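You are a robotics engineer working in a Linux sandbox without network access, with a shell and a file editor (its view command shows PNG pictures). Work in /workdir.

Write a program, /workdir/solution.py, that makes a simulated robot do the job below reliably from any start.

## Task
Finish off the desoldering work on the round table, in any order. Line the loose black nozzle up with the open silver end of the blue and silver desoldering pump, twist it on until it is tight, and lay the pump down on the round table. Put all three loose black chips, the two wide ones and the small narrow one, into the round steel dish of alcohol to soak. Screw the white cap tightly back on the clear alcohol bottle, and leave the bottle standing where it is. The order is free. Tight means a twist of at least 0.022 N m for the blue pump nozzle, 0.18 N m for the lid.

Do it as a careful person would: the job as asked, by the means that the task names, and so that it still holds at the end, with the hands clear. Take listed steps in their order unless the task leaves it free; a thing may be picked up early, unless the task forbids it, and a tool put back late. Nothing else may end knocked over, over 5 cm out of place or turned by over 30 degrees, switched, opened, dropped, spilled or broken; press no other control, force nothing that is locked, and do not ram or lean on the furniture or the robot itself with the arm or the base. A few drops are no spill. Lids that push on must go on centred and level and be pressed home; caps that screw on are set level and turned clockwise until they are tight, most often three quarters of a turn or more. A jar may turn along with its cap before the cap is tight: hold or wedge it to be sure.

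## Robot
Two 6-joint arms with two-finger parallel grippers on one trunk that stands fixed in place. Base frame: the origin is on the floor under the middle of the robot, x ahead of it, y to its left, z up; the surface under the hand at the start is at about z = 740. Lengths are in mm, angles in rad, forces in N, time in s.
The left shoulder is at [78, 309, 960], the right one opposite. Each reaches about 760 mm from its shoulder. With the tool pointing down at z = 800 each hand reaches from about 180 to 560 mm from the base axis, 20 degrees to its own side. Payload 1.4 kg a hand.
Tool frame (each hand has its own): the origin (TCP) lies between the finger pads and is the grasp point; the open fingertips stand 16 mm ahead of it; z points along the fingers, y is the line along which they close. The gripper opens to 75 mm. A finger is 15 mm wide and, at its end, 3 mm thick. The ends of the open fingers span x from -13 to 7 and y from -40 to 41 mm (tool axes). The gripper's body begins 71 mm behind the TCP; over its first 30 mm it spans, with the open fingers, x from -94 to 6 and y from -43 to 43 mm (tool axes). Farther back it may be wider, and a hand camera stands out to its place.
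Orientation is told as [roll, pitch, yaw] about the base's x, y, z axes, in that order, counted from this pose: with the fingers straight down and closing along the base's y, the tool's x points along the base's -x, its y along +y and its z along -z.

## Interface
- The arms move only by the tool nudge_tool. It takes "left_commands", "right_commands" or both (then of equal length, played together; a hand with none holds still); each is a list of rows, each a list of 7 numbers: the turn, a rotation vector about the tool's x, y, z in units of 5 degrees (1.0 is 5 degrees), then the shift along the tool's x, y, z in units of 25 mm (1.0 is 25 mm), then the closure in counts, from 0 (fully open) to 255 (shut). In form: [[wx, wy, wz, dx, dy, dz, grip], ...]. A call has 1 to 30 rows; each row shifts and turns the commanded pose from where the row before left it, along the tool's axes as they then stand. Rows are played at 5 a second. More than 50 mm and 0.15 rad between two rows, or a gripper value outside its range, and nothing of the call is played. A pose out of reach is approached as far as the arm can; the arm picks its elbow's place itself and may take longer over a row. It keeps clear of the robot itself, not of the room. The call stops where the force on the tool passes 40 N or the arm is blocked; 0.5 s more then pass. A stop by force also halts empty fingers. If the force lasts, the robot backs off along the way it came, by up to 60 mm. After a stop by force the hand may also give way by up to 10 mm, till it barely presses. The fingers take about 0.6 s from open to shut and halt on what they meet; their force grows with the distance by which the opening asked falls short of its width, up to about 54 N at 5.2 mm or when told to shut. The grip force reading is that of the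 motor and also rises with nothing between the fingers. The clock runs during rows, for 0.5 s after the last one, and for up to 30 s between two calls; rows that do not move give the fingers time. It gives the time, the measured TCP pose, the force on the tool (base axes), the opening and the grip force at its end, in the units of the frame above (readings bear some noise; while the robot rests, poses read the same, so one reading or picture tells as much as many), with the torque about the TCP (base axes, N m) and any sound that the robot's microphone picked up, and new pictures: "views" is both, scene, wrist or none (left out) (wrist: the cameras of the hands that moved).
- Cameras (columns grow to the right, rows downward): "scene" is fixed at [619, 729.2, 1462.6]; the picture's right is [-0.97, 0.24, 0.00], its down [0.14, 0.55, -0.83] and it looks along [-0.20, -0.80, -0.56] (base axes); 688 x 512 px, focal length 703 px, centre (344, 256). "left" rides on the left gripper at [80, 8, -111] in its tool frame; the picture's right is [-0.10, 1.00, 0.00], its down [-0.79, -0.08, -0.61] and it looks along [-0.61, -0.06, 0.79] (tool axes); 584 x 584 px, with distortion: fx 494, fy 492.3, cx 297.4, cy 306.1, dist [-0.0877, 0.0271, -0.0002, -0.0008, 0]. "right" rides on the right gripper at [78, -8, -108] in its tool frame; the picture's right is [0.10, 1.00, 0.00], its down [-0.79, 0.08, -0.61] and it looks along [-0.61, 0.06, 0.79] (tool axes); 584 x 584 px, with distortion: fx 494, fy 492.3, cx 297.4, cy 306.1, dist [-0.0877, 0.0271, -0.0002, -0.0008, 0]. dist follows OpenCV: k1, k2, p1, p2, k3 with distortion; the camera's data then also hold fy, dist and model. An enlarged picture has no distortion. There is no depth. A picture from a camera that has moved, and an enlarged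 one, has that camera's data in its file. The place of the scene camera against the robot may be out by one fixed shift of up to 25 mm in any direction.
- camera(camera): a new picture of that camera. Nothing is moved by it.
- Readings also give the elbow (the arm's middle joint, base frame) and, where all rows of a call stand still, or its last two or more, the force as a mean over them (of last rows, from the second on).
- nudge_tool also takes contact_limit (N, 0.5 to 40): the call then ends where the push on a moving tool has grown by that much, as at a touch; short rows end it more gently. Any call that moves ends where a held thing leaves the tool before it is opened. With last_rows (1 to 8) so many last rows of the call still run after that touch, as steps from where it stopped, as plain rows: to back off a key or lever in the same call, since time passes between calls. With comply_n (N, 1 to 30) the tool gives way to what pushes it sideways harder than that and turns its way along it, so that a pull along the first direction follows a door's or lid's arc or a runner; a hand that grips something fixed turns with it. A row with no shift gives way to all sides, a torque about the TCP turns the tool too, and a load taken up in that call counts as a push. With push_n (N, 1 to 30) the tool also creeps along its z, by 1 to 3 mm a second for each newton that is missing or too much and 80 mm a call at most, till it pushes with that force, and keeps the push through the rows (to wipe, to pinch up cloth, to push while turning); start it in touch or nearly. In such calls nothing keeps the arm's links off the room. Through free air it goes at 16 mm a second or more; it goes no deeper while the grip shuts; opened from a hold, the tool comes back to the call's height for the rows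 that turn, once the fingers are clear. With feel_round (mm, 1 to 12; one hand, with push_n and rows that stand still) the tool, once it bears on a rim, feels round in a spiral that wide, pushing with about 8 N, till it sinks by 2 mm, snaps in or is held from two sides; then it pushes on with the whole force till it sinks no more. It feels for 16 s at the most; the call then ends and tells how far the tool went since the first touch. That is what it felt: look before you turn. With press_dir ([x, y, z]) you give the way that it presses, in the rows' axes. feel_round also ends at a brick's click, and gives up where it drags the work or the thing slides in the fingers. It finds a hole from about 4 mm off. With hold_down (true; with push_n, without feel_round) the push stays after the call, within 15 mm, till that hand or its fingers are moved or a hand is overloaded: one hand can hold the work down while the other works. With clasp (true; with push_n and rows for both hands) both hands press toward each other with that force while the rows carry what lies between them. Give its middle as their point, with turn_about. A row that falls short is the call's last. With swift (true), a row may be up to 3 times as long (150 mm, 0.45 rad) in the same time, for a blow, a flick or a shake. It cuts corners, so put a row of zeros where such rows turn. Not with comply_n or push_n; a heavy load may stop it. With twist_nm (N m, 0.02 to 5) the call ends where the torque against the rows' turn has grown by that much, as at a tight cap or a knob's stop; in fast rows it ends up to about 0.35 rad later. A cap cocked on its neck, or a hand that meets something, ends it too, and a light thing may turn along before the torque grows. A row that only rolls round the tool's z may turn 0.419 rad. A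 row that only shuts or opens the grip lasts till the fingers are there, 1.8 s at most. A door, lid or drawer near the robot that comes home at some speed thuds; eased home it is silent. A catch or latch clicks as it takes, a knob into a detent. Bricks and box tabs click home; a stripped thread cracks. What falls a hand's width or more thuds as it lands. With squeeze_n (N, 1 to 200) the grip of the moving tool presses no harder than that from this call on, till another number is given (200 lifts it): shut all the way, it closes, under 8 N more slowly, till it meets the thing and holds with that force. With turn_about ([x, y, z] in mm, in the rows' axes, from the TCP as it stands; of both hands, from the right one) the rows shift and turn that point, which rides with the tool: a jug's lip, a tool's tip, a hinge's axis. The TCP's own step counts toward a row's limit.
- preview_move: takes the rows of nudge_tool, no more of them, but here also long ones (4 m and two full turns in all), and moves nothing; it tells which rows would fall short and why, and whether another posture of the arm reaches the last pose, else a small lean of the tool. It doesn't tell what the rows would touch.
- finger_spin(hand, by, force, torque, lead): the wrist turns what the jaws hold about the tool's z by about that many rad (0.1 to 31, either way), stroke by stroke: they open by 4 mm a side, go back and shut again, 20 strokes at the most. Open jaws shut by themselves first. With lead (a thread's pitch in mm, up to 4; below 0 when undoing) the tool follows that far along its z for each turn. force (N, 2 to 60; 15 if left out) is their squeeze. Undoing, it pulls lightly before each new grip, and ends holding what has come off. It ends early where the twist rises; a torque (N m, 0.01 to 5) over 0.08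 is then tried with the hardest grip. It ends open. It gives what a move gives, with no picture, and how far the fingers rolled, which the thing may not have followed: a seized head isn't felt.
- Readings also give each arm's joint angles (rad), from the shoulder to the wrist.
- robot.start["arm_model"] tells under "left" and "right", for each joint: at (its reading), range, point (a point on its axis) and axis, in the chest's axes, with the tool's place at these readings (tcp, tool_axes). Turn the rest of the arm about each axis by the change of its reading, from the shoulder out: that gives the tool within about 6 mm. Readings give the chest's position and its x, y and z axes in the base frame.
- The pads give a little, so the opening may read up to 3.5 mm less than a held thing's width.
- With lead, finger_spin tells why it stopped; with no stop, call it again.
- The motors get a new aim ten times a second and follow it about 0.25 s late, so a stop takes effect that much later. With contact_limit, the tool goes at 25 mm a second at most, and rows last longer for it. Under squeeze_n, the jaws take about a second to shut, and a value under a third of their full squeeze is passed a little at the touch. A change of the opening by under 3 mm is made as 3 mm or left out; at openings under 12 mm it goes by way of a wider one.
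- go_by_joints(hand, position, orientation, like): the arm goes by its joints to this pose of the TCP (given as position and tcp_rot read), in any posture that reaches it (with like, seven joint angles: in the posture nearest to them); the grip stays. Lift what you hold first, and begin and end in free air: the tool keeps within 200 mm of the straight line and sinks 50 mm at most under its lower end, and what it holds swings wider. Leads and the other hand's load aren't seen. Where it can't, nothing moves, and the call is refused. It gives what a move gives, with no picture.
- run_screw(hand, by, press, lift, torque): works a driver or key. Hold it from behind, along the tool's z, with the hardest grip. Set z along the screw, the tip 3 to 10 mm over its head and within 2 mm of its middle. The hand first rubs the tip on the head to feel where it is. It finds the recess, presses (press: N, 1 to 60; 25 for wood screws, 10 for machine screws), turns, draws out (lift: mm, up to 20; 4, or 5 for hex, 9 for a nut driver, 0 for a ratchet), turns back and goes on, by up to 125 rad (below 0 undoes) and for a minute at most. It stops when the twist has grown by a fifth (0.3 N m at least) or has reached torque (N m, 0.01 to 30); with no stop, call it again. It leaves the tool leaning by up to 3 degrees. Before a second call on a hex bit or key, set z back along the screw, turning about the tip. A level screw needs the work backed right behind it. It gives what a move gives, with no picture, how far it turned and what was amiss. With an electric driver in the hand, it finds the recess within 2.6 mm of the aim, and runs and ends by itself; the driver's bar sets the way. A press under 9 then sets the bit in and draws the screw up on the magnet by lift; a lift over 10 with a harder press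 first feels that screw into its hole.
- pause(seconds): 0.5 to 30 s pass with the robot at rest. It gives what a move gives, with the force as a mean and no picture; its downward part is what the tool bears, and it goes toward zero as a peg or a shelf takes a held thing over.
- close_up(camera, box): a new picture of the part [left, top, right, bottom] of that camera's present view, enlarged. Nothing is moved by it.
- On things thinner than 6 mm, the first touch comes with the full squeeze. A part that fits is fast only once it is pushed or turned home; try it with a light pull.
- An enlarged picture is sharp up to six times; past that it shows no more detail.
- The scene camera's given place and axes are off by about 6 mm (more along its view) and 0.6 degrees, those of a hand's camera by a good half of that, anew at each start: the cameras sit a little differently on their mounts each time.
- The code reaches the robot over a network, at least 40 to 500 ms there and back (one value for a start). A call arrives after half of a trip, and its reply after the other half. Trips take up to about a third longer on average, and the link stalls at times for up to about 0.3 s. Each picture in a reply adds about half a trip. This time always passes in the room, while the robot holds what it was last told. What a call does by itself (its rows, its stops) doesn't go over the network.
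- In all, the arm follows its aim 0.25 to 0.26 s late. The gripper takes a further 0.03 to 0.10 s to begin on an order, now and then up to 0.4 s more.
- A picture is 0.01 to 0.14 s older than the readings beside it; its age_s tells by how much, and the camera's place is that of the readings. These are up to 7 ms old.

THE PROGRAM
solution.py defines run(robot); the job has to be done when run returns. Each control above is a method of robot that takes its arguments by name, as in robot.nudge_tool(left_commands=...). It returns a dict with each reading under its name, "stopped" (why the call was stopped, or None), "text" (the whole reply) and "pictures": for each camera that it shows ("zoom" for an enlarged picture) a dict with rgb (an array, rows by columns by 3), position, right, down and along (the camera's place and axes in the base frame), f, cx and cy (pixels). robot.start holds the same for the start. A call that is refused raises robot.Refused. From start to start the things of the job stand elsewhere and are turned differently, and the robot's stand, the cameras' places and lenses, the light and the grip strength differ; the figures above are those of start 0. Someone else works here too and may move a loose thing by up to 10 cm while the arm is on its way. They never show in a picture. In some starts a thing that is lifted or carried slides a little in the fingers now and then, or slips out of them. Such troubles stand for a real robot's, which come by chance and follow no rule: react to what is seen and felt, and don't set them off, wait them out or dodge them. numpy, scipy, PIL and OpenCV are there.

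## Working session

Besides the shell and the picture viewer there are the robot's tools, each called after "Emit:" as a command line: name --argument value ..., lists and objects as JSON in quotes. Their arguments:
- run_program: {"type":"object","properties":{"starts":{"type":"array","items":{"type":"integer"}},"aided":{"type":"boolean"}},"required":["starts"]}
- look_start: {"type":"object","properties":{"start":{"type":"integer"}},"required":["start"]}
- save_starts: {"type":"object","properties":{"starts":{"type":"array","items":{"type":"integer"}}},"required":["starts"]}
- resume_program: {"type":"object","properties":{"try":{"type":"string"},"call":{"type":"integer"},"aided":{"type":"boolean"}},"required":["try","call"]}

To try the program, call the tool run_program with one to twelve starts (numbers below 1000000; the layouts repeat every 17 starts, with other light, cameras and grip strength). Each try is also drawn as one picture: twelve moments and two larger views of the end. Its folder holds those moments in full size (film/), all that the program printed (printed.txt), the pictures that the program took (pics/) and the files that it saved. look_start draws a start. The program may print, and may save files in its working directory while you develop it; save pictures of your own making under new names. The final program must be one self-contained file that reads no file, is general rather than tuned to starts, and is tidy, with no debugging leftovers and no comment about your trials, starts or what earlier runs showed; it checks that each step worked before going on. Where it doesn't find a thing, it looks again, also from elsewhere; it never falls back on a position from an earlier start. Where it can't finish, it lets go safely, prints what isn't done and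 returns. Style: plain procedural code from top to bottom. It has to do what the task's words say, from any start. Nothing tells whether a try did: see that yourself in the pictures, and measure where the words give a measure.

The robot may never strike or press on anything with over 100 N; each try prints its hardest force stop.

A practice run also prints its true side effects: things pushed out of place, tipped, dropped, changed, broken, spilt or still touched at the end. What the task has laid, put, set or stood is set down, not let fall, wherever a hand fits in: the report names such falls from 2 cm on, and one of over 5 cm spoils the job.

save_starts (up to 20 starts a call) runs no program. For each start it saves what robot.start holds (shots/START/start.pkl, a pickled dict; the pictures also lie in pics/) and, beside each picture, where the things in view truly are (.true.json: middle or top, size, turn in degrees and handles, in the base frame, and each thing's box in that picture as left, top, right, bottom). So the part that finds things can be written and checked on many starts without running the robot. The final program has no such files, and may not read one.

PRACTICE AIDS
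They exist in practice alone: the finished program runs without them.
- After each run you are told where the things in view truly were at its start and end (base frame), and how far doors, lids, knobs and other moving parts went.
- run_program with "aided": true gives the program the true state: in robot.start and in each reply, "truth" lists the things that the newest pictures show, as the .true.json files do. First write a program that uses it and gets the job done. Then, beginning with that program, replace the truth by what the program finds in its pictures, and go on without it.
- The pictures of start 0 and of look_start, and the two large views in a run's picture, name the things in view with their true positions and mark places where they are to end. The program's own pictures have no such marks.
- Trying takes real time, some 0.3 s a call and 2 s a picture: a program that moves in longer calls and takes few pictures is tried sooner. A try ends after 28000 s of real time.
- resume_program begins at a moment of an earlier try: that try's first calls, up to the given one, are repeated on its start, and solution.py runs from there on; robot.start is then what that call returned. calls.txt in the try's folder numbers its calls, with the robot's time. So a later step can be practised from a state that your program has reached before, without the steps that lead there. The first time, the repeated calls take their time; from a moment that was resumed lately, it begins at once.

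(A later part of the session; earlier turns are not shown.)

```bash
cd /workdir/dev/p; cat l_screw.py m_cap.py p_run.py
```

```text
# ---------------------------------------------------------------- screwing things on

SNUG = 0.25                        # a thing is tight when a new stroke meets its torque within this turn


def hold_of(lean, foot):
    """How an upright thing sits in a hand that leans by so much and has it at a point of its tool frame."""
    return dict(lean=lean, foot=np.array(foot, float), axis=UP @ attitude(0, lean))


def aligned(hold, yaw, point, axis=UP):
    """The tool's pose, at about a yaw, that has the foot of a held thing at a point and along an axis."""
    rotation = attitude(yaw, hold["lean"])
    rotation = turn(np.cross(rotation @ hold["axis"], axis)) @ rotation
    return point - rotation @ hold["foot"], rotation


def yaws_round(hand, point):
    return bearing(hand, point) + np.linspace(2.8, -2.8, 43)


def reached(hand, hold, point, yaws, back):
    """For each of some yaws, whether a hand can have a held thing at a point, and draw back from there."""
    poses = [aligned(hold, yaw, point) for yaw in yaws]
    return np.array([posture(hand, position, rotation) is not None
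                     and posture(hand, position - back * rotation[:, 2], rotation) is not None for position, rotation in poses])


def draw_back(hand, distance):
    position, rotation = tool_pose(hand)
    line(hand, position - distance * rotation[:, 2], rotation, 10)


def longest_stroke(yaws, allowed):
    """The first and the last of the longest unbroken run of allowed yaws."""
    best = run = []
    for yaw, good in zip(yaws, allowed):
        run = run + [yaw] if good else []
        best = max(best, run, key=len)
    return (best[0], best[-1]) if best else (0.0, 0.0)


def stroke_range(hand, point, lean):
    """The highest and the lowest yaw between which a hand can turn with its fingertips at a point."""
    yaws = yaws_round(hand, point)
    return longest_stroke(yaws, reached(hand, hold_of(lean, [0, 0, TIP]), point, yaws, 30))


def foot_of(hand, hold):
    position, rotation = tool_pose(hand)
    return position + rotation @ hold["foot"]


def yaw_of(hand):
    """The tool's present yaw, as the angle within half a turn of its bearing."""
    position, rotation = tool_pose(hand)
    towards = bearing(hand, position)
    return towards + wrap(np.arctan2(-rotation[0, 1], rotation[1, 1]) - towards)


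def measure_hold(hand, view, thing, height_spread):
    """Find how a round thing sits between the fingers."""
    zoom = from_tool(zoom_on(view, foot_of(hand, thing) + 10 * UP, 30))
    foot, axis, agree = fit_round([zoom], SHAPES[thing["kind"]], thing["foot"], thing["axis"], np.array([3.0, 0.7, height_spread, 0.05]))
    if agree < 0.55:
        raise Trouble(f"the {thing['kind']} sits askew in the {hand} hand")
    thing.update(foot=foot, axis=axis)


def twist(hand, hold, point, axis, yaw, torque=None):
    """Turn the tool to a yaw about an axis through a point.  True if it met the given torque on the way."""
    q, path, now = read_joints(hand), [], yaw_of(hand)
    for share in np.linspace(now, yaw, int(abs(yaw - now) / 0.12) + 2)[1:]:
        q = solve_joints(hand, *aligned(hold, share, point, axis), q)[0]
        path.append(q)
    return play(hand, path, arms[hand]["grip"] == 255, **({"twist_nm": torque} if torque else {}))


def tightening_stroke(hand, hold, point, axis, yaws, torque, last_pull):
    """Turn a gripped thing from the first to the last of two yaws.  True if it would not turn any more.

    The hand springs back a little from a stop by torque, so a tight thing gets a last pull without one.
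    """
    tight = twist(hand, hold, point, axis, yaws[1], torque) and yaw_of(hand) > yaws[0] - SNUG
    if tight:
        twist(hand, hold, point, axis, yaw_of(hand) - last_pull)
    return tight


# ---------------------------------------------------------------- the cap

RIM = 132.5                        # heights on the bottle: its rim, and the foot of the cap on the thread
SEAT = 122.0
BOTTLE_WIDTH = 52.5
BOTTLE_HOLD = hold_of(-1.0, [0.5, 0, 10])    # from the side, with the camera above the hand
BOTTLE_HOLD_HEIGHT = 76.0
STAND_OFF = 55.0
CAP_TWIST = 0.33


def cap_ways(bottle):
    """The ways to take the cap in which a hand can also bring it to the bottle, best the nearer hand with little lean."""
    neck = at_height(bottle["place"], RIM)
    hands = sorted(HANDS, key=lambda hand: norm(neck - arms[hand]["points"][0]))
    return [(20 * rank, way) for rank, (lean, hand) in enumerate(product((0.19, 0.3, 0.4, 0.5), hands))
            if np.subtract(*stroke_range(hand, neck, lean)) >= 0.8 for _, way in any_yaw(hand, lean)]


def seat_cap(hand, cap, bottle):
    """Set the cap level on the neck, so that it sinks down to the thread.  The hand faces the table, to see much of it."""
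    first, last = stroke_range(hand, at_height(bottle["place"], RIM), cap["lean"])
    yaw = max(np.linspace(first - 0.4, last + 0.4, 20), key=lambda yaw: heading(yaw) @ (state["table"] - bottle["place"]))
    travel(hand, *aligned(cap, yaw, at_height(bottle["place"], RIM + 25)))
    measure_hold(hand, sight(hand, bottle), cap, 1.0)
    for touch in range(36):
        if touch % 3 == 0:
            line(hand, *aligned(cap, yaw, at_height(bottle["place"], RIM + 7)), 5)
            measure_hold(hand, sight(hand, bottle), cap, 0.5)
        neck = at_height(bottle["place"], RIM) + 0.25 * (touch // 5) * heading(2.4 * touch)
        settle(hand, *aligned(cap, yaw, neck + 3 * UP), 0.8, 6)
        line(hand, *aligned(cap, yaw, neck - 6 * UP), 2, touching=True)
        if foot_of(hand, cap)[2] < neck[2] - 3:
            line(hand, *aligned(cap, yaw, at_height(neck, SEAT - 2)), 2, touching=True)
            if foot_of(hand, cap)[2] < TABLE_Z + SEAT + 3:
                return
        line(hand, *aligned(cap, yaw, neck + 6 * UP), 3)
    raise Trouble("the cap does not sink onto the bottle's neck")


def put_cap_on():
    bottle, cap = thing_of("bottle"), thing_of("cap")
    way = best_way(cap, cap_ways(bottle))
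    hand = way[0]
    pick_up(cap, way)
    seat_cap(hand, cap, bottle)
    let_go(hand, 50)
    draw_back(hand, 40)
    park(hand)
    set_grip(hand, 75)


def plan_tightening(bottle):
    """One hand's yaw for holding the bottle, and the other's hold and strokes for turning the cap from the side."""
    holder, turner = sorted(HANDS, key=lambda hand: norm(bottle["place"] - arms[hand]["points"][0]))
    body, neck, tubes = at_height(bottle["place"], BOTTLE_HOLD_HEIGHT), at_height(bottle["place"], SEAT), obstacles(bottle)
    yaws = yaws_round(holder, body)
    holds = [(yaw, placed_at(hand_points(75), *aligned(BOTTLE_HOLD, yaw, body)))
             for yaw in yaws[reached(holder, BOTTLE_HOLD, body, yaws, STAND_OFF)]]
    options, yaws = [], yaws_round(turner, neck)
    for lean in (0.8, 1.0, 1.15, 1.3):
        wrench = hold_of(lean, (2 * heading(0) - 11 * UP) @ attitude(0, lean))
        hands = [placed_at(hand_points(55), *aligned(wrench, yaw, neck)) for yaw in yaws]
        allowed = reached(turner, wrench, neck, yaws, STAND_OFF) & [room(points, tubes) > 12 for points in hands]
        for hold_yaw, holding in holds:
            if min(room(holding, tubes), clutter_room(holding)) > 8:
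                tree = cKDTree(holding)
                first, last = longest_stroke(yaws, [good and tree.query(points)[0].min() > 22 for good, points in zip(allowed, hands)])
                cost = -min(first - last, 1.3) + 0.5 * abs(lean - 1.1) + 0.1 * abs(wrap(hold_yaw - (first + last) / 2))
                options.append((cost, hold_yaw, wrench, first, max(last, first - 1.4)))
    if not options or min(option[0] for option in options) > -0.2:
        raise Trouble("there is no room for both hands at the bottle")
    return holder, *min(options, key=lambda option: option[0])[1:]


def hold_bottle(hand, bottle, yaw):
    """Take the standing bottle by its body."""
    position, rotation = aligned(BOTTLE_HOLD, yaw, at_height(bottle["place"], BOTTLE_HOLD_HEIGHT))
    travel(hand, position - STAND_OFF * rotation[:, 2], rotation)
    sight(hand, bottle)
    position, rotation = aligned(BOTTLE_HOLD, yaw, at_height(bottle["place"], BOTTLE_HOLD_HEIGHT))
    settle(hand, position - 45 * rotation[:, 2], rotation, 2.0, 3)
    line(hand, position, rotation, 8)
    look(hand)
    settle(hand, position, rotation)
    grasp(hand, "bottle", BOTTLE_WIDTH, 30)


def find_cap_on_bottle(hand, foot, spread):
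    """The foot of the cap on the bottle, seen from the side."""
    zoom = zoom_on(hand_view(hand), foot + 8 * UP, 24 + 3 * spread)
    foot, _, agree = fit_round([zoom], SHAPES["cap on bottle"], foot, UP, np.array([spread, spread, spread, 0.02]))
    if agree < 0.5:
        raise Trouble("the cap was not seen on the bottle")
    return foot


def tighten_cap():
    """Hold the bottle with one hand and turn the cap with the other, until a fresh grip cannot move it."""
    bottle = thing_of("bottle")
    holder, hold_yaw, wrench, first, last = plan_tightening(bottle)
    turner = other_than(holder)
    hold_bottle(holder, bottle, hold_yaw)
    foot = at_height(bottle["place"], SEAT)
    position, rotation = aligned(wrench, first, foot)
    travel(turner, position - STAND_OFF * rotation[:, 2], rotation)
    set_grip(turner, 55)
    foot = find_cap_on_bottle(turner, foot, 4.0)
    for _ in range(int(8 / (first - last)) + 3):
        line(turner, *aligned(wrench, first, foot), 8)
        foot = find_cap_on_bottle(turner, foot, 2.0)
        settle(turner, *aligned(wrench, first, foot), 2.0, 3)
        grasp(turner, "cap on the bottle", GRIPS["cap"][0], 38)
        off_the_neck = foot_of(turner, wrench)[2] > foot[2] - 5    # lower down the fingers would hold the bottle too
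        tight = tightening_stroke(turner, wrench, foot - UP, UP, (first, last), CAP_TWIST, 0.12) and off_the_neck
        set_grip(turner, 55)
        if tight:
            break
        twist(turner, wrench, foot, UP, first)
    draw_back(turner, STAND_OFF)
    set_grip(holder, 75)
    draw_back(holder, STAND_OFF)
    if not tight:
        raise Trouble("the cap did not get tight")


def close_bottle():
    stand_up("cap")
    if on_table("cap"):
        put_cap_on()
    tighten_cap()
    state["sought"].remove("cap")


# ---------------------------------------------------------------- the whole job

ROUNDS = 6                         # how often a step is tried


def clear_hands():
    """Take both hands away, the upper one first, and set down whatever they hold."""
    low_hand, high_hand = sorted(HANDS, key=lambda hand: tool_pose(hand)[0][2])
    for hand in HANDS:
        if arms[hand]["grip"] == 255 and not arms[hand]["held"]:
            set_grip(hand, opening(hand) + 15)
    park(high_hand)
    for hand in (low_hand, high_hand):
        if arms[hand]["held"]:
            set_down(hand)
        park(hand)
        if arms[hand]["grip"]:
            set_grip(hand, 75)


def attempt(name, step):
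    """Try a step, beginning with the hands clear and, after any trouble, with a new look over the table."""
    try:
        if not state["calibrated"]:
            views = survey()
            state["calibrated"] = True
            find_things(views)
        else:
            clear_hands()
            if state["unsure"]:
                find_things(look_over_table())
        state["unsure"] = False
        step()
    except (Trouble, state["robot"].Refused, ValueError, IndexError, cv2.error) as trouble:
        print(f"An attempt to {name} failed: {trouble}.")
        state["unsure"] = True
    return not state["unsure"]


def run(robot):
    state.update(robot=robot, readings=dict(robot.start), calibrated=False, unsure=False, detours=0,
                 sought=list(KINDS), doubted=[], failed=[], carried=[], soaking=np.zeros(len(FLOOR_POINTS), np.float32))
    steps = [("screw the cap on the bottle", close_bottle), ("screw the nozzle on the pump", screw_on_nozzle),
             ("put a wide chip into the dish", soak_wide_chip), ("put a wide chip into the dish", soak_wide_chip),
             ("put the narrow chip into the dish", soak_narrow_chip)]
    for _ in range(ROUNDS):
        steps = [(name, step) for name, step in steps if not attempt(name, step)]
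    for _ in range(ROUNDS):
        try:
            clear_hands()
            break
        except (Trouble, robot.Refused) as trouble:
            print(f"Could not take the hands away: {trouble}.")
    for name, _ in steps:
        print(f"Not done: {name}.")
    if not steps:
        print("All steps are done.")
```

```bash
cd /workdir/dev/p; cat k_pick.py o_chips.py
```

```text
# ---------------------------------------------------------------- picking up and setting down

HOVER = 60.0
PLAY = 13.0                        # the fingers come down this much wider than the thing
# For each kind: its width between the fingers, their gap over the table, and their squeeze in N.
GRIPS = {"cap": (27.5, 2.0, 30), "nozzle": (19.7, 0.8, 15), "pump": (19.0, 2.0, 45), "wide chip": (31.0, 0.8, 20),
         "narrow chip": (19.0, 0.8, 20), "fallen cap": (27.5, 2.0, 30), "rolled cap": (27.5, 2.0, 30),
         "fallen nozzle": (19.7, 2.0, 15)}
# The yaws, against a thing's own, at which the fingers can close on it, unless it is round.
SIDES = {"pump": (0.0, np.pi), "fallen nozzle": (0.0, np.pi), "rolled cap": (0.0, np.pi),
         "wide chip": (-np.pi / 2, np.pi / 2, 0.0, np.pi), "narrow chip": (-np.pi / 2, np.pi / 2, 0.0, np.pi)}
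CHIP_OUTLINES = {"wide chip": (15.5, -17.5, 11.0), "narrow chip": (9.5, -4.0, 4.0)}    # half length, least and most y
PUMP_GRIP = 28.0                   # the pump is held this far from its middle, clear of its button
PUMP_HALF = 76.5


def crosswise(thing, way):
    """Whether a way has a chip by its long sides instead of its ends."""
    return thing["kind"] in CHIP_OUTLINES and abs(np.cos(way[1])) > 0.7


def span(thing, way):
    """A thing's width between the fingers."""
    return np.ptp(CHIP_OUTLINES[thing["kind"]][1:]) if crosswise(thing, way) else GRIPS[thing["kind"]][0]


def grasp_pose(thing, way):
    """The tool's pose for holding a thing on the table in a way (hand, yaw against the thing's, lean)."""
    _, yaw, lean = way
    rotation = attitude(thing["yaw"] + yaw, lean)
    point = thing["place"] - (PUMP_GRIP * heading(thing["yaw"]) if thing["kind"] == "pump" else 0)
    if crosswise(thing, way):
        point = point + np.mean(CHIP_OUTLINES[thing["kind"]][1:]) * heading(thing["yaw"] + np.pi / 2)
    position = point - rotation @ [0.5 + np.clip(8 * lean, -5, 5), 0, TIP]
    position[2] = TABLE_Z + GRIPS[thing["kind"]][1] - min((rotation @ [x, 0, TIP])[2] for x in (7, -6))
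    return position, rotation


def grasp_cost(thing, way):
    """How awkward a grasp is; infinite if it is out of reach or the hand would touch something."""
    position, rotation = grasp_pose(thing, way)
    q = posture(way[0], position, rotation)
    if q is None or posture(way[0], position + HOVER * UP, rotation, 0.03) is None:
        return np.inf
    points = placed_at(hand_points(span(thing, way) + PLAY), position, rotation)
    free = room(points, obstacles(thing))
    if free < 1:
        return np.inf
    return 0.25 * max(16 - free, 0) ** 2 + 0.5 * max(8 - clutter_room(points), 0) ** 2 + abs(q[5]) + 10 * max(0.9 - q[2], 0)


def cheapest(thing, ways):
    """Of ways (hand, yaw, lean), which are listed with a cost of their own, the least whole cost and its way."""
    failed = [way for kind, way in state["failed"] if kind == thing["kind"]]
    return min(((cost + grasp_cost(thing, way) + 8 * failed.count(way), way) for cost, way in ways), default=(np.inf, None))


def every_way(thing):
    sides = SIDES.get(thing["kind"], np.arange(8) * np.pi / 4)
    return [(15 * abs(lean - 0.25) + 30 * abs(skew), (hand, side + skew, lean))
            for hand, side, skew, lean in product(HANDS, sides, (0, -0.25, 0.25), (-0.2, 0.0, 0.25, 0.4, 0.55, 0.7))]


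def any_yaw(hand, lean):
    return [(0, (hand, yaw, lean)) for yaw in np.arange(24) * np.pi / 12]


def grasp(hand, name, width, squeeze):
    """Shut the fingers on a thing that is so wide."""
    set_grip(hand, 0, squeeze)
    if abs(opening(hand) - width + 0.8) > 2.7:
        raise Trouble(f"the fingers missed the {name}")


def pick_up(thing, way):
    """Take a thing off the table, looking on the way."""
    hand, _, lean = way
    width, squeeze = span(thing, way), GRIPS[thing["kind"]][2]
    position, rotation = grasp_pose(thing, way)
    state["failed"].append((thing["kind"], way))    # until it has worked
    travel(hand, position + HOVER * UP, rotation)
    set_grip(hand, width + PLAY)
    sight(hand, thing)
    position, rotation = grasp_pose(thing, way)
    line(hand, position + 30 * UP, rotation)
    settle(hand, position + 28 * UP, rotation, 2.5)
    line(hand, position + 7 * UP, rotation, 7)
    if thing["kind"] in SHAPES:
        sight(hand, thing)
    else:
        look(hand)
    position, rotation = grasp_pose(thing, way)
    settle(hand, position + 3 * UP, rotation)
    line(hand, position - 0.6 * UP, rotation, 2, touching=True)    # short moves end a little short
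    grasp(hand, thing["kind"], width, squeeze)
    position, rotation = tool_pose(hand)
    position = position + rotation[:, 1] * (rotation[:, 1] @ (grasp_pose(thing, way)[0] - position))
    thing.update(way=way, lean=lean, width=opening(hand), points=(body_points(thing) - position) @ rotation,
                 foot=(thing["place"] - position) @ rotation, axis=UP @ rotation)
    state["things"] = [other for other in state["things"] if other is not thing]
    arms[hand]["held"] = thing
    line(hand, position + 20 * UP, rotation, 5)
    state["failed"].pop()


def let_go(hand, width):
    arms[hand]["held"] = None
    set_grip(hand, width)


def lower(hand, thing):
    """Carry what a hand holds to where the thing is to lie, and open the fingers there."""
    position, rotation = grasp_pose(thing, thing["way"])
    travel(hand, position + HOVER * UP, rotation)
    look(hand)
    line(hand, position + 10 * UP, rotation, 10)
    settle(hand, position + 6 * UP, rotation, 2.0, 2)
    line(hand, position - 3 * UP, rotation, 2, touching=True)
    check_arrival(hand, position, 8)
    play(hand, [read_joints(hand)], touching=True)    # stop pressing, or the opened hand would spring down
    let_go(hand, thing["width"] + PLAY)
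    state["things"].append(thing)


def lift(hand, height):
    position, rotation = tool_pose(hand)
    line(hand, position + height * UP, rotation)


def free_spots(thing):
    """A held thing as it could be set down, with a cost for each place: the free and near ones come first."""
    options = []
    for place, yaw in product([thing["place"], *table_places(20)], (0, -0.6, 0.6, -1.2, 1.2)):
        there = dict(thing, place=place, yaw=thing["yaw"] + yaw)
        points = placed_at(thing["points"], *grasp_pose(there, thing["way"]))
        free = min(room(points, obstacles()), clutter_room(points), edge_room(points).min() - 15)
        options.append((3 * max(15 - free, 0) + norm(place - thing["place"]) / 20 + 3 * abs(yaw), there))
    return sorted(options, key=lambda option: option[0])


def set_down(hand):
    """Set what a hand holds down on a free part of the table, near where it was taken."""
    thing = arms[hand]["held"]
    lower(hand, min(free_spots(thing)[:150], key=lambda option: option[0] + grasp_cost(option[1], thing["way"]))[1])
    lift(hand, HOVER)


def pick_up_anyhow(thing):
    cost, way = cheapest(thing, every_way(thing))
    if cost == np.inf:
        raise Trouble(f"the {thing['kind']} cannot be reached")
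    pick_up(thing, way)
    return way[0]


def best_way(thing, ways):
    """The best of some ways to take a thing.  If none will do where it lies, it is shifted for the next attempt."""
    cost, way = cheapest(thing, ways)
    if cost < np.inf:
        return way
    hand = pick_up_anyhow(thing)
    for limit, (cost, there) in product((15, 40), free_spots(thing)):
        if cost < 25 and grasp_cost(there, thing["way"]) < limit and any(grasp_cost(there, way) < limit for _, way in ways):
            lower(hand, there)
            lift(hand, HOVER)
            break
    raise Trouble(f"the {thing['kind']} lay where it could not be taken in the right way")


# ---------------------------------------------------------------- standing fallen things up

TIPPING_LEANS = (-0.55, 0.8)       # a hand can lean so far either way with its fingertips on the table
TIPPINGS = {"fallen nozzle": 1, "fallen cap": 2, "rolled cap": 1}    # how often a thing has to be tipped to stand


def plan_tipping(thing):
    """A held thing as it would lie on a free spot at which the hand can lean all the way over."""
    hand, yaw, _ = thing["way"]
    ways = [(hand, yaw, lean) for lean in (*TIPPING_LEANS, 0.0, thing["lean"])]
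    points, options = hand_points(thing["width"] + PLAY), []
    for place, roll in product(table_places(25), np.linspace(-1.6, 1.6, 13)):
        if norm((place - arms[hand]["points"][0])[:2]) < 490:
            there = dict(thing, place=place, yaw=bearing(hand, place) + roll - yaw)
            swept = np.vstack([placed_at(points, *grasp_pose(there, way)) for way in ways])
            free = min(room(swept, obstacles()), clutter_room(swept), edge_room(place) - 18, swept[:, 0].min() - TRUNK_FRONT)
            options.append((free, there))
    for free, there in sorted(options, key=lambda option: -option[0]):
        if free > 5 and all(grasp_cost(there, way) < np.inf for way in ways):
            return there
    raise Trouble(f"there is no room to stand the {thing['kind']} up")


def stand_up(kind):
    """If a thing has fallen over, take it to a free spot, hold it across its rim there and tip it upright."""
    thing = next((thing for thing in state["things"] if thing["kind"] in ("fallen " + kind, "rolled " + kind)), None)
    if thing is None:
        return
    pick_up_anyhow(thing)
    hand, yaw, _ = thing["way"]
    thing = plan_tipping(thing)
    lower(hand, thing)
    leans = TIPPING_LEANS if np.cos(yaw) > 0 else TIPPING_LEANS[::-1]
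    (begin, begin_rotation), (end, end_rotation) = (grasp_pose(thing, (hand, yaw, lean)) for lean in leans)
    for _ in range(TIPPINGS[thing["kind"]]):
        lift(hand, 4)
        settle(hand, begin + 4 * UP, begin_rotation)
        line(hand, begin, begin_rotation, 2, touching=True)
        grasp(hand, thing["kind"], GRIPS[kind][0], GRIPS[kind][2])
        lift(hand, 12)
        settle(hand, end + 12 * UP, end_rotation, 2.0)
        line(hand, end, end_rotation, 2, touching=True)
        set_grip(hand, thing["width"] + PLAY)
    lift(hand, HOVER)
    park(hand)
    set_grip(hand, 75)
    find_things(look_over_table())
    if not on_table(kind):
        raise Trouble(f"the {kind} does not stand")


# ---------------------------------------------------------------- the chips

DISH_INNER = 41.0
DISH_FLOOR = 3.5
RELEASE_LEANS = (-0.1, 0.0, 0.1, 0.25, 0.4, 0.55, 0.7)
FLOOR_POINTS = np.array(list(product(np.arange(-38, 39, 2.5), repeat=2)))    # counted from the dish's middle
OVERLAP = 120 / len(FLOOR_POINTS)    # the cost of one chip lying on another


def chip_points(chip):
    half, low, high = CHIP_OUTLINES[chip["kind"]]
    along, across = heading(chip["yaw"]), heading(chip["yaw"] + np.pi / 2)
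    return np.array([chip["place"] + x * along + y * across
                     for x, y in product(np.linspace(-half, half, 7), np.linspace(low, high, 7))])


def chip_ways(chip, dish):
    """The ways to take a chip, best by its ends, with a hand that also reaches the dish; and their costs."""
    return [(cost + 12 * crosswise(chip, way), way) for cost, way in every_way(chip)
            if norm((dish["place"] - arms[way[0]]["points"][0])[:2]) < 515 + 170 * way[2]]


def releases(chip, way, dish):
    """The best poses low in the dish and clear of its wall at which a chip that is held in a way can be let go.

    Returns their costs, the poses, and for each the points of the dish's floor that the chip will cover.
    """
    hand, (position, rotation) = way[0], grasp_pose(chip, way)
    in_hand = (chip_points(chip) - position) @ rotation
    points = np.vstack([hand_points(span(chip, way) + 5), in_hand])
    spots = np.array([radius * heading(angle) for radius in (2, 7, 12, 16, 20, 24) for angle in np.arange(24) * np.pi / 12])
    options, others = [], obstacles(dish)
    for roll, lean, bank in product(np.linspace(-1.9, 1.9, 15), RELEASE_LEANS, (0.0, -0.17, 0.17, -0.34, 0.34)):
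        rotation = attitude(bearing(hand, dish["place"]) + roll, lean) @ turn([bank, 0, 0])
        corners = in_hand @ rotation.T
        middle = np.r_[corners.mean(0)[:2], corners[:, 2].min()]
        offsets, corners = points @ rotation.T - middle, corners - middle
        q = posture(hand, at_height(dish["place"], 70) - middle, rotation, 0.15)
        if q is None or room(at_height(dish["place"], DISH_FLOOR) + offsets, others) < 8:
            continue
        low = offsets[offsets[:, 2] < SIZES["dish"][1]]
        radial = np.linalg.norm((spots[:, None] + low)[..., :2], axis=2)
        beside = np.maximum(DISH_INNER - radial, radial - SIZES["dish"][0])
        drops = np.array([3.0, 7.0, 11.0])
        free = np.maximum(beside, low[:, 2] + DISH_FLOOR + drops[:, None, None] - SIZES["dish"][1]).min(2)
        costs = 40 * np.maximum(4 - free, 0) + ((drops[:, None] + corners[:, 2].mean()) / 8) ** 4
        costs += 8 * (lean > 0.6) + 5 * abs(bank) + 25 * max(0.9 - q[2], 0)
        options += [(cost, at_height(dish["place"] + spot, DISH_FLOOR + drop) - middle, rotation, spot + corners)
                    for spot, cost, drop in zip(spots, costs.min(0), drops[costs.argmin(0)])]
    if not options:
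        raise Trouble("the dish cannot be reached")
    least = min(option[0] for option in options)
    options = [option for option in options if option[0] < least + 25]
    patches = [cKDTree(corners[:, :2]).query(FLOOR_POINTS, distance_upper_bound=3.5)[0] < np.inf for *_, corners in options]
    return np.array([option[0] for option in options]), [option[1:3] for option in options], np.array(patches, np.float32)


def plan_release(chip, dish):
    """A pose from which a held chip comes to lie beside the others and leaves room for a wide one still to come.

    Also returns the points of the dish's floor that the chip will cover.
    """
    hand = chip["way"][0]
    costs, poses, patches = releases(chip, chip["way"], dish)
    costs += OVERLAP * patches @ state["soaking"] / patches.mean(1)
    for other in state["things"]:
        cost, way = cheapest(other, chip_ways(other, dish)) if other["kind"] == "wide chip" else (np.inf, None)
        if cost < np.inf:
            later_costs, _, later_patches = releases(other, way, dish)
            costs += (later_costs + OVERLAP * (patches + state["soaking"]) @ later_patches.T / later_patches.mean(1)).min(1)
    for best in np.argsort(costs):
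        position, rotation = poses[best]
        points = placed_at(hand_points(chip["width"] + 6), position, rotation)
        if room(points, obstacles(dish)) > 8 and posture(hand, position + 65 * UP, rotation) is not None:
            return position, rotation, patches[best]
    raise Trouble("the dish cannot be reached")


def check_left_in_dish(hand, dish):
    """Over the dish again: it must still stand where the hand went into it, and the fingers must be empty."""
    sight(hand, dish)
    set_grip(hand, 0, 10)
    if opening(hand) > 3:
        set_grip(hand, opening(hand) + PLAY)
        raise Trouble("the chip clung to the fingers")


def note_soaking(kind):
    state["carried"].remove(kind)
    state["sought"].remove(kind)


def soak_chip(kind):
    """Take the handiest chip of a kind off the table and let it go low in the dish."""
    dish = thing_of("dish")
    if kind in state["carried"] and not on_table(kind):
        print(f"The {kind} that was on its way into the dish is not on the table: it is taken to lie in the dish.")
        return note_soaking(kind)
    chip = min(things_of(kind), key=lambda chip: cheapest(chip, chip_ways(chip, dish))[0])
    way = best_way(chip, chip_ways(chip, dish))
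    hand = way[0]
    pick_up(chip, way)
    position, rotation, patch = plan_release(chip, dish)
    before = dish["place"]
    state["carried"].append(kind)
    travel(hand, position + 65 * UP, rotation)
    sight(hand, dish)
    position = position + dish["place"] - before
    settle(hand, position + 50 * UP, rotation, 1.5)
    line(hand, position + 25 * UP, rotation, 8)
    settle(hand, position + 20 * UP, rotation, 1.5, 2)
    line(hand, position + 4 * UP, rotation, 8, touching=True)
    line(hand, position - UP, rotation, 2, touching=True)
    check_arrival(hand, position, 12)
    let_go(hand, chip["width"] + 6)
    state["soaking"] += patch
    line(hand, position + 65 * UP, rotation, 10)
    check_left_in_dish(hand, dish)
    note_soaking(kind)


def soak_wide_chip():
    soak_chip("wide chip")


def soak_narrow_chip():
    soak_chip("narrow chip")
```

```bash
cd /workdir/dev; cat x26.py p/y_log.py tr.sh build.sh; ls ../runs | tail -30; diff p/c_move.py p_final1/c_move.py; diff p/k_pick.py p_final1/k_pick.py; diff p/b_kin.py p_final1/b_kin.py
```

```text
_check_arrival=check_arrival
def check_arrival(hand,position,slack):
    d=tool_pose(hand)[0]-position
    if norm(d)>slack*0.6: note('ARRIVAL',hand,short(d),slack,[f.name for f in traceback.extract_stack()[-5:-1]],np.round(read_joints(hand),2).tolist(),state['readings'][hand+'_force'])
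    _check_arrival(hand,position,slack)
_grasp=grasp
def grasp(hand,name,width,squeeze):
    try: _grasp(hand,name,width,squeeze)
    except Trouble: note('MISSED',name,width,opening(hand)); raise


import os, pickle, time, sys, traceback
np.set_printoptions(precision=1, suppress=True, linewidth=200)
LOG = []; TRACE=open('trace.txt','w'); FITS=[]
def note(*a):
    print(f"[{len(LOG)} {state['readings'].get('time_s')}]",*a,file=TRACE,flush=True)
_call = call
def call(name, **a):
    r = _call(name, **a)
    LOG.append((name, a, {k: v for k, v in r.items() if k != 'pictures'}, r.get('pictures')))
    if r.get('stopped'): note('STOP',r['stopped'][:90])
    for l in r['text'].split('\n'):
        if 'sound' in l or 'hear' in l: note('SOUND',l)
    return r
def dump(extra=None):
    pickle.dump((state['robot'].start, LOG, extra), open('log.pkl', 'wb'))
def tr(*names):
    return [(t['name'][-8:],t.get('centre'),t.get('yaw'),t.get('tilt')) for t in state['readings'].get('truth',[]) if any(t['name'].endswith(n) for n in names)]
def say(tag,hand):
    r=state['readings']; p,R=tool_pose(hand)
    note(tag,p,'F',r[hand+'_force'],r[hand+'_moment'],'w',r[hand+'_grip_width'])
def snap(middle,reach=70): return scene_close_up(np.array(middle,float),reach)
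def keep(name='state.pkl'):
    pickle.dump(({k:v for k,v in state.items() if k not in('robot','bare')},arms,state['robot'].start),open(name,'wb'))
def restore(robot,path):
    st,ar,start=pickle.load(open(path,'rb')); state.update(st); arms.update(ar); state['robot']=robot; state['readings'].update(robot.start)
def short(x):
    if isinstance(x,dict): return (x.get('kind'),short(x.get('place')),short(x.get('yaw')),short(x.get('score'))) if 'kind' in x else 'view'
    if isinstance(x,np.ndarray): return str(np.round(x,2 if np.abs(x).max()<=1 else 1).tolist()).replace(' ','') if x.size<=6 else 'M'
    if isinstance(x,(float,np.floating)): return round(float(x),2)
    if isinstance(x,(list,tuple)): return [short(i) for i in x] if len(x)<5 else '...'
    return x
def watch(name,after=None,args=True):
    f=globals()[name]
    def g(*a,**k):
        try: r=f(*a,**k)
        except Exception as e: note(name,'RAISED',repr(e)[:150]); raise
        more=after(r,*a,**k) if after else ''
        if more!='SKIP': note(name,*(str(short(i)).replace("'",'') for i in (a if args else ())),'->',str(short(r)).replace("'",''),more)
        return r
    globals()[name]=g
def fitlog(r,views,shape,origin,axis,spread,*a,**k):
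    FITS.append((len(LOG),[{k:v for k,v in w.items() if k not in('tone','free','points','pixels')} for w in views],shape,origin,axis,spread,r)); return f'{shape[0]} d={short(r[0]-origin)}'
watch('fit_round',fitlog,False)
watch('find',lambda r,*a,**k:'',False); watch('refine_flat',lambda r,v,t,*a,**k:f"d={short(r['place']-t['place'])} dyaw={r['yaw']-t['yaw']:.2f}" if len(v)==1 else 'SKIP',False); watch('best_way'); watch('plan_tipping',args=False); watch('stand_up'); watch('fit_nozzle',args=False); watch('plan_meeting'); watch('set_down'); watch('stroke_range')
watch('pick_up',lambda r,t,w:f"w={t['width']} foot={short(t['foot'])}")
watch('twist',lambda r,h,*a,**k:f"{short(list(a[3:]))} F={state['readings'][h+'_force']} Mz={state['readings'][h+'_moment'][2]} off={short(foot_of(h,a[0])-a[1])} yaw={yaw_of(h):.2f} {tr('nozzle','g pump') if a[0]['lean']<.3 else tr('lid','bottle')}" if len(a)>4 else 'SKIP',False)
watch('seat_cap',lambda r,h,c,b,*a:short(foot_of(h,c)-b['place']),False); watch('start_thread',args=False); watch('plan_release',args=False)
watch('plan_tightening',lambda r,b:short([r[0],r[1],r[2]['lean'],r[3:]]),False)
watch('check_left_in_dish',lambda r,*a:tr('chip','dish'),False); watch('wait_aside',lambda r,h,*a:short(tool_pose(h)[0]),False)
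_look=look
def look(hand):
    v=_look(hand)
    if 'points' not in v: note('unregistered',hand)
    return v
_hand_view=hand_view
_play=play
def play(hand,path,touching=False,**o):
    if 'twist_nm' in o and 'truth' in state['robot'].start: o['views']='wrist'
    return _play(hand,path,touching,**o)
_find_all=find_all
def find_all(views):
    _find_all(views)
    if not os.path.exists('state.pkl'): keep()
_run=run
def run(robot):
    try: _run(robot)
    except Exception: note(traceback.format_exc()); raise
    finally: dump(FITS)
_line=line
def line(hand,position,rotation=None,step=15.0,touching=False):
    before=tool_pose(hand)[0]
    _line(hand,position,rotation,step,touching)
    if touching:
        h=arms[hand]['held']; R=tool_pose(hand)[1]
        note('touch',hand,h and h['kind'],'from',short(before-position),'miss',short(tool_pose(hand)[0]-position),'foot',h and short(foot_of(hand,h)),'F',state['readings'][hand+'_force'])
#!/bin/bash
# tr.sh run [pattern] : compact trace
sed -e 's/\[-\?0\.0,-\?0\.0,1\.0\], //' -e 's/,740\.0\]/]/g' -e 's/,-\?0\.0\]/]/g' -e "s/salvaged//; s/'//g" -e 's/ -> None//' /workdir/runs/$1/trace.txt | grep -E "${2:-.}" | cut -c1-${3:-200}
#!/bin/bash
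# build.sh experiment.py : parts + logging + experiment -> solution.py
cd /workdir/dev; cat p/[a-w]_*.py p/y_log.py "$@" > ../solution.py; cat p/[a-w]_*.py > sol.py
041_start330
041_start332
041_start334
041_start335
041_start336
041_start353
042_start217
042_start307
042_start309
042_start313
042_start314
042_start316
042_start321
042_start322
042_start332
042_start335
043_start217
043_start307
043_start316
043_start332
044_start217
044_start316
044_start332
044_start338
044_start341
044_start343
044_start345
044_start348
044_start352
044_start356
3c3
< FRICTION = np.array([2.2, 10.0, 3.2, 2.0, 2.5, 2.3]) * 1e-3    # how far a moving joint trails its command
---
> FRICTION = np.array([4.0, 11.0, 5.0, 3.8, 3.8, 3.8]) * 1e-3    # how far a moving joint trails its command
44c44
<     share = 0.0 if touching else 0.5 if np.abs(miss).max() < 0.03 else 1.0
---
>     share = 0.0 if touching else 0.6 if np.abs(miss).max() < 0.03 else 1.0
89,94c89,90
<     """Correct the tool in free air until it stands at a pose, asking for less after so many tries.
< 
<     A stretched arm scatters round its aim; one that keeps missing on the same side is blocked.
<     """
<     misses = []
<     for slack in [0] * tries + [2, 3, 4, 6, 6, 6]:
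---
>     """Correct the tool in free air until it stands at a pose, asking for less after so many tries."""
>     for count, slack in enumerate([0] * tries + [2, 3, 4, 6]):
96,97c92
<         misses.append(position - here)
<         if norm(misses[-1]) < tolerance + slack and norm(rotvec_of(rotation @ axes.T)) < 0.02 + 0.01 * slack:
---
>         if norm(position - here) < tolerance + slack and norm(rotvec_of(rotation @ axes.T)) < 0.02 + 0.01 * slack:
99,100d93
<         if len(misses) > 3 and misses[-1] @ misses[-2] > 8 ** 2:
<             break
102c95,96
<     check_arrival(hand, position, 8)
---
>         if count >= 2:
>             check_arrival(hand, position, 8)
94c94
<     line(hand, position - 0.6 * UP, rotation, 2, touching=True)    # short moves end a little short
---
>     line(hand, position, rotation, 2, touching=True)
98c98
<     return solve_joints(hand, *read_pose(hand, state["readings"]), q, chain, steps=2, margin=-0.5)[0]
---
>     return solve_joints(hand, *read_pose(hand, state["readings"]), q, chain, steps=2)[0]
```

```bash
cd /workdir/dev; cat t60.py; cat t61.py; cat t99.py | head -60; cat p/n_nozzle.py
```

```text
from ld import *
import re
runs=[r for r in sorted(os.listdir('../runs')) if r[:3]>='024']
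out={}
for run in runs:
    LOG,FITS=replay(run)
    tr=open(f'../runs/{run}/trace.txt').read().split('\n')
    T=[]
    for l in tr:
        m=re.match(r'\[(\d+) .*touch (\w+) cap from (\S+) miss (\S+) foot (\S+) F',l)
        if m: T.append((int(m[1]),eval(m[3]),eval(m[4]),eval(m[5])))
    end=[int(l[1:].split()[0]) for l in tr if 'seat_cap' in l]
    if not T or not end: continue
    T=[t for t in T if t[0]<=end[0]]
    F=[f for f in FITS if f[2][0][:2]==('whole',24.85) and f[0]<=end[0]]
    rows=[]
    for n,views,shape,origin,axis,spread,r in F[-2:]:
        v=toned(views[0])
        o,a,ag=fit_round([v],shape,r[0],UP,np.array([2.5,2.5,3.0,0.003]))
        rows.append((r[0],r[2],o,ag,v['C']))
    r0,ag0,o,ag,C=rows[-1]
    print(run,'n',len(T)-1,'neck',r0[:2],'free-fixed',o-r0,'ag %.2f %.2f'%(ag0,ag),'view',unit((r0-C)[:2]),'ok at',np.array(T[-2][3][:2])-r0[:2],'end',np.array(T[-1][3])-r0,'rim',np.mean([t[3][2] for t in T[:-2]]).round(1) if len(T)>2 else '')
    out[run]=(T,F,rows)
pickle.dump(out,open('seat.pkl','wb'))
from ld import *
out=pickle.load(open('seat.pkl','rb'))
ims=[]
for mode in (0,1,2):
  im=np.full((500,500,3),255,np.uint8)
  for k in range(-3,4):
    cv2.line(im,(250+k*70,0),(250+k*70,500),(200,200,200) if k else (0,0,0),1); cv2.line(im,(0,250+k*70),(500,250+k*70),(200,200,200) if k else (0,0,0),1)
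  for run,(T,F,rows) in out.items():
    r0,ag0,o,ag,C=rows[-1]
    d=unit((r0-C)[:2]); a=np.array([-d[1],d[0]])
    for i,t in enumerate(T[:-1]):
        ok=i==len(T)-2
        e=np.array(t[3][:2])-(o if mode else r0)[:2]
        if mode==2: e=e-np.array(t[2][:2])+np.array(t[1][:2])   # position before descent
        cv2.circle(im,(int(250+70*e@a),int(250-70*e@d)),5 if ok else 3,(0,160,0) if ok else (255,0,0),-1)
  ims.append(im)
save(ims,3)
import pickle,glob,sys,numpy as np
np.set_printoptions(precision=1,suppress=True,linewidth=200)
for f in sorted(glob.glob(f'../runs/{sys.argv[1]}_*/out.pkl')):
  O=pickle.load(open(f,'rb')); s=f.split('/')[2]
  for k in (0,2,3,4):
    D=[]
    for o in O:
        if o[0]!=k: continue
        dq=np.array([c[0]+c[2] for c in o[3]]); dc=np.array([c[1] for c in o[3]])
        e=np.cumsum(dq-dc,0)[:,2]+0.003*np.sign(dq[:,2]); D.append(np.diff(e))
    D=np.array(D)*1000; s+=f' | p{k} sd{D.std():.1f} ac{np.mean(D[:,1:]*D[:,:-1])/D.var():.2f}'
  print(s)
for o in [o for o in O if o[0]==2][6:10]:
    print(o[1])
    for c in o[3]: print('  want',1000*c[0][1:4],'cmd',1000*c[1][1:4],'got',1000*(c[0]+c[2])[1:4],'err',c[3])
# ---------------------------------------------------------------- the nozzle

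NOZZLE_LEAN = 0.19                 # with this lean the wrist alone turns the fingertips about the upright
NOZZLE_TWIST = 0.05
MOUTH_HEIGHT = 206.0
NOZZLE_HOLD = hold_of(NOZZLE_LEAN, [1.5, 0, 16.5])


def upright_pose(hand, mouth, roll):
    """The pose in which a hand holds the pump upright with its silver end at a point."""
    rotation = attitude(bearing(hand, mouth) + roll, np.pi / 2)
    return mouth - rotation @ [PUMP_GRIP - PUMP_HALF, 0, 8], rotation


def holder_points():
    """Points all over a hand and the pump in it, in its tool frame."""
    return np.vstack([hand_points(35), list(product((-50, 0, 50, 115), (-12, 12), (-4, 20)))])


def plan_meeting(holder, turner):
    """Where the pump's mouth is to be held for the other hand to turn in long strokes, and the holder's roll."""
    base, reaches = arms[turner]["points"][0], np.arange(280, 441, 20)
    strokes = [np.subtract(*stroke_range(turner, at_height(base + [reach, 0, 0], MOUTH_HEIGHT), NOZZLE_LEAN)) for reach in reaches]
    points, options = holder_points(), []
    for x, y, roll in product(np.arange(300, 461, 20), np.arange(-200, 201, 20), (-0.3, 0.0, 0.3)):
        mouth = at_height((x, y), MOUTH_HEIGHT)
        stroke = np.interp(norm((mouth - base)[:2]), reaches, strokes, 0, 0)
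        position, rotation = upright_pose(holder, mouth, roll)
        if stroke > 1.5 and posture(holder, position, rotation, 0.12) is not None:
            free = room(placed_at(points, position, rotation), obstacles())
            options.append((3 * max(28 - free, 0) + max(100 - edge_room(mouth), 0) + 15 * max(3 - stroke, 0) + 10 * abs(roll), x, y, roll))
    if not options:
        raise Trouble("there is no room to hold the pump upright")
    _, x, y, roll = min(options)
    return at_height((x, y), MOUTH_HEIGHT), roll


def wait_aside(hand, begin, end):
    """Carry the nozzle level to a place over free table that is well off the other hand's way between two poses."""
    holder = other_than(hand)
    way = np.linspace(posture(holder, *begin), posture(holder, *end), 8)
    swept = cKDTree(np.vstack([placed_at(holder_points(), *true_chain(holder, q)[:2]) for q in way])[:, :2])
    options = []
    for place, roll in product(table_places(0), (0.0, -0.8, 0.8, -1.5, 1.5)):
        position, rotation = aligned(arms[hand]["held"], bearing(hand, place) + roll, at_height(place, 55))
        points = placed_at(hand_and_load(hand), position, rotation)
        apart = swept.query(points[:, :2])[0].min()
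        if apart > 30 and room(points, obstacles()) > 15:
            free = min(room(place[None], obstacles()), clutter_room(place[None]), edge_room(place) - 20, 50)
            options.append((4 * max(58 - apart, 0) - free + 5 * abs(roll), position, rotation))
    for _, position, rotation in sorted(options, key=lambda option: option[0]):
        if posture(hand, position, rotation) is not None:
            return travel(hand, position, rotation)
    raise Trouble("there is no room to wait with the nozzle")


def find_mouth(turner, mouth, yaws):
    """The middle and the axis of the upright pump's mouth, with or without the nozzle on it, from three sides."""
    top, shape = (0.0, SHAPES["mouth"]) if arms[turner]["held"] else (4.67, SHAPES["nozzle"] + SHAPES["mouth"][1:])
    zooms = []
    for yaw in yaws:
        travel(turner, *aligned(NOZZLE_HOLD, yaw, mouth + 32 * UP))
        zooms.append(zoom_on(look(turner), mouth, 35))
    heights = mouth[2] - TABLE_Z + np.arange(-12, 13, 2.0)
    found = [(*find_rings(zooms, [(height + top, 9.5)], mouth, 12, 0.6), height) for height in heights]
    place, _, height = max(found, key=lambda entry: entry[1])
    mouth, axis, agree = fit_round(zooms, shape, at_height(place, height), UP, np.array([2, 2, 2, 0.1]))
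    if agree < 0.55:
        raise Trouble("the pump's mouth was not found")
    return mouth, axis


def mouth_of(holder):
    """Where the mouth of the held pump is, and its axis, by the holder's readings."""
    position, rotation = tool_pose(holder)
    pump = arms[holder]["held"]
    return position + rotation @ pump["mouth"], rotation @ pump["bore"]


def note_mouth(holder, mouth, axis):
    position, rotation = tool_pose(holder)
    arms[holder]["held"].update(mouth=(mouth - position) @ rotation, bore=axis @ rotation)


def start_thread(holder, turner, nozzle, yaw):
    """Set the nozzle on the mouth and turn it until a light pull shows that the thread has taken."""
    for depth in (3, 5, 5, 7):
        mouth, axis = mouth_of(holder)
        line(turner, *aligned(nozzle, yaw_of(turner), mouth + 20 * axis, axis))
        twist(turner, nozzle, mouth + 20 * axis, axis, yaw)
        view = look(turner)
        measure_hold(turner, view, nozzle, 1.0)
        mouth, axis, agree = fit_round([zoom_on(view, mouth, 35)], SHAPES["mouth"], mouth, axis, np.array([2, 2, 0.5, 0.02]))
        if agree < 0.5:
            raise Trouble("the pump's mouth is not where it was")
        note_mouth(holder, mouth, axis)
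        line(turner, *aligned(nozzle, yaw, mouth + 5 * axis, axis), 5)
        settle(turner, *aligned(nozzle, yaw, mouth + 3 * axis, axis), 1.0)
        line(turner, *aligned(nozzle, yaw, mouth - depth * axis, axis), 2, touching=True)
        twist(turner, nozzle, mouth - depth * axis, axis, yaw - 1.4, NOZZLE_TWIST)
        line(turner, *aligned(nozzle, yaw_of(turner), mouth + 9 * axis, axis), 4, touching=True)
        if (foot_of(turner, nozzle) - mouth_of(holder)[0]) @ axis < 3.5:
            line(turner, *aligned(nozzle, yaw_of(turner), mouth, axis), 4, touching=True)
            return
    raise Trouble("the nozzle's thread does not take")


def grip_nozzle_on_pump(holder, turner, yaw):
    """Bring the open fingers round the nozzle on the pump at a yaw, and shut them; lower down if they slide off."""
    for deeper in (0.0, 1.5, 3.0):
        mouth, axis = mouth_of(holder)
        twist(turner, NOZZLE_HOLD, mouth + 3 * axis, axis, yaw)
        zoom = zoom_on(look(turner), mouth, 35)
        foot, axis, agree = fit_round([zoom], SHAPES["nozzle"], mouth, axis, np.array([2, 2, 0.5, 0.02]))
        if agree < 0.6:
            raise Trouble("the nozzle is not on the pump")
        settle(turner, *aligned(NOZZLE_HOLD, yaw, foot - deeper * axis, axis), 1.0)
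        set_grip(turner, 0, GRIPS["nozzle"][2])
        if abs(opening(turner) - GRIPS["nozzle"][0] + 0.7) < 2:
            return foot - deeper * axis, axis
        set_grip(turner, 40)
    raise Trouble("the fingers missed the nozzle on the pump")


def screw_on_nozzle():
    """Hold the pump upright in one hand and screw the nozzle on with the other, until a fresh grip cannot move it."""
    stand_up("nozzle")
    pump = thing_of("pump")
    way = best_way(pump, [(20 * abs(skew), (hand, np.pi + skew, 0.0)) for hand in HANDS for skew in (0, -0.12, 0.12, -0.24, 0.24)])
    holder, turner = way[0], other_than(way[0])
    mouth, roll = plan_meeting(holder, turner)
    upright = upright_pose(holder, mouth, roll)
    if on_table("nozzle"):
        pick_up(thing_of("nozzle"), best_way(thing_of("nozzle"), any_yaw(turner, NOZZLE_LEAN)))
        wait_aside(turner, grasp_pose(pump, way), upright)
    pick_up(pump, way)
    travel(holder, *upright)
    settle(holder, *upright, 2.0, 3)
    first, last = stroke_range(turner, mouth, NOZZLE_LEAN)
    note_mouth(holder, *find_mouth(turner, mouth, np.linspace(last + 0.4, first, 3)))
    nozzle = arms[turner]["held"]
    if nozzle:
        start_thread(holder, turner, nozzle, first)
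        arms[turner]["held"] = None
        twist(turner, nozzle, *mouth_of(holder), last, NOZZLE_TWIST)
    set_grip(turner, 40)
    for _ in range(int(10 / (first - last)) + 3):
        foot, axis = grip_nozzle_on_pump(holder, turner, first)
        tight = tightening_stroke(turner, NOZZLE_HOLD, foot, axis, (first, last), NOZZLE_TWIST, 0.35)
        set_grip(turner, 40)
        if tight:
            break
    draw_back(turner, 45)
    park(turner)
    set_down(holder)
    if not tight:
        raise Trouble("the nozzle did not get tight")
    state["sought"].remove("nozzle")
```

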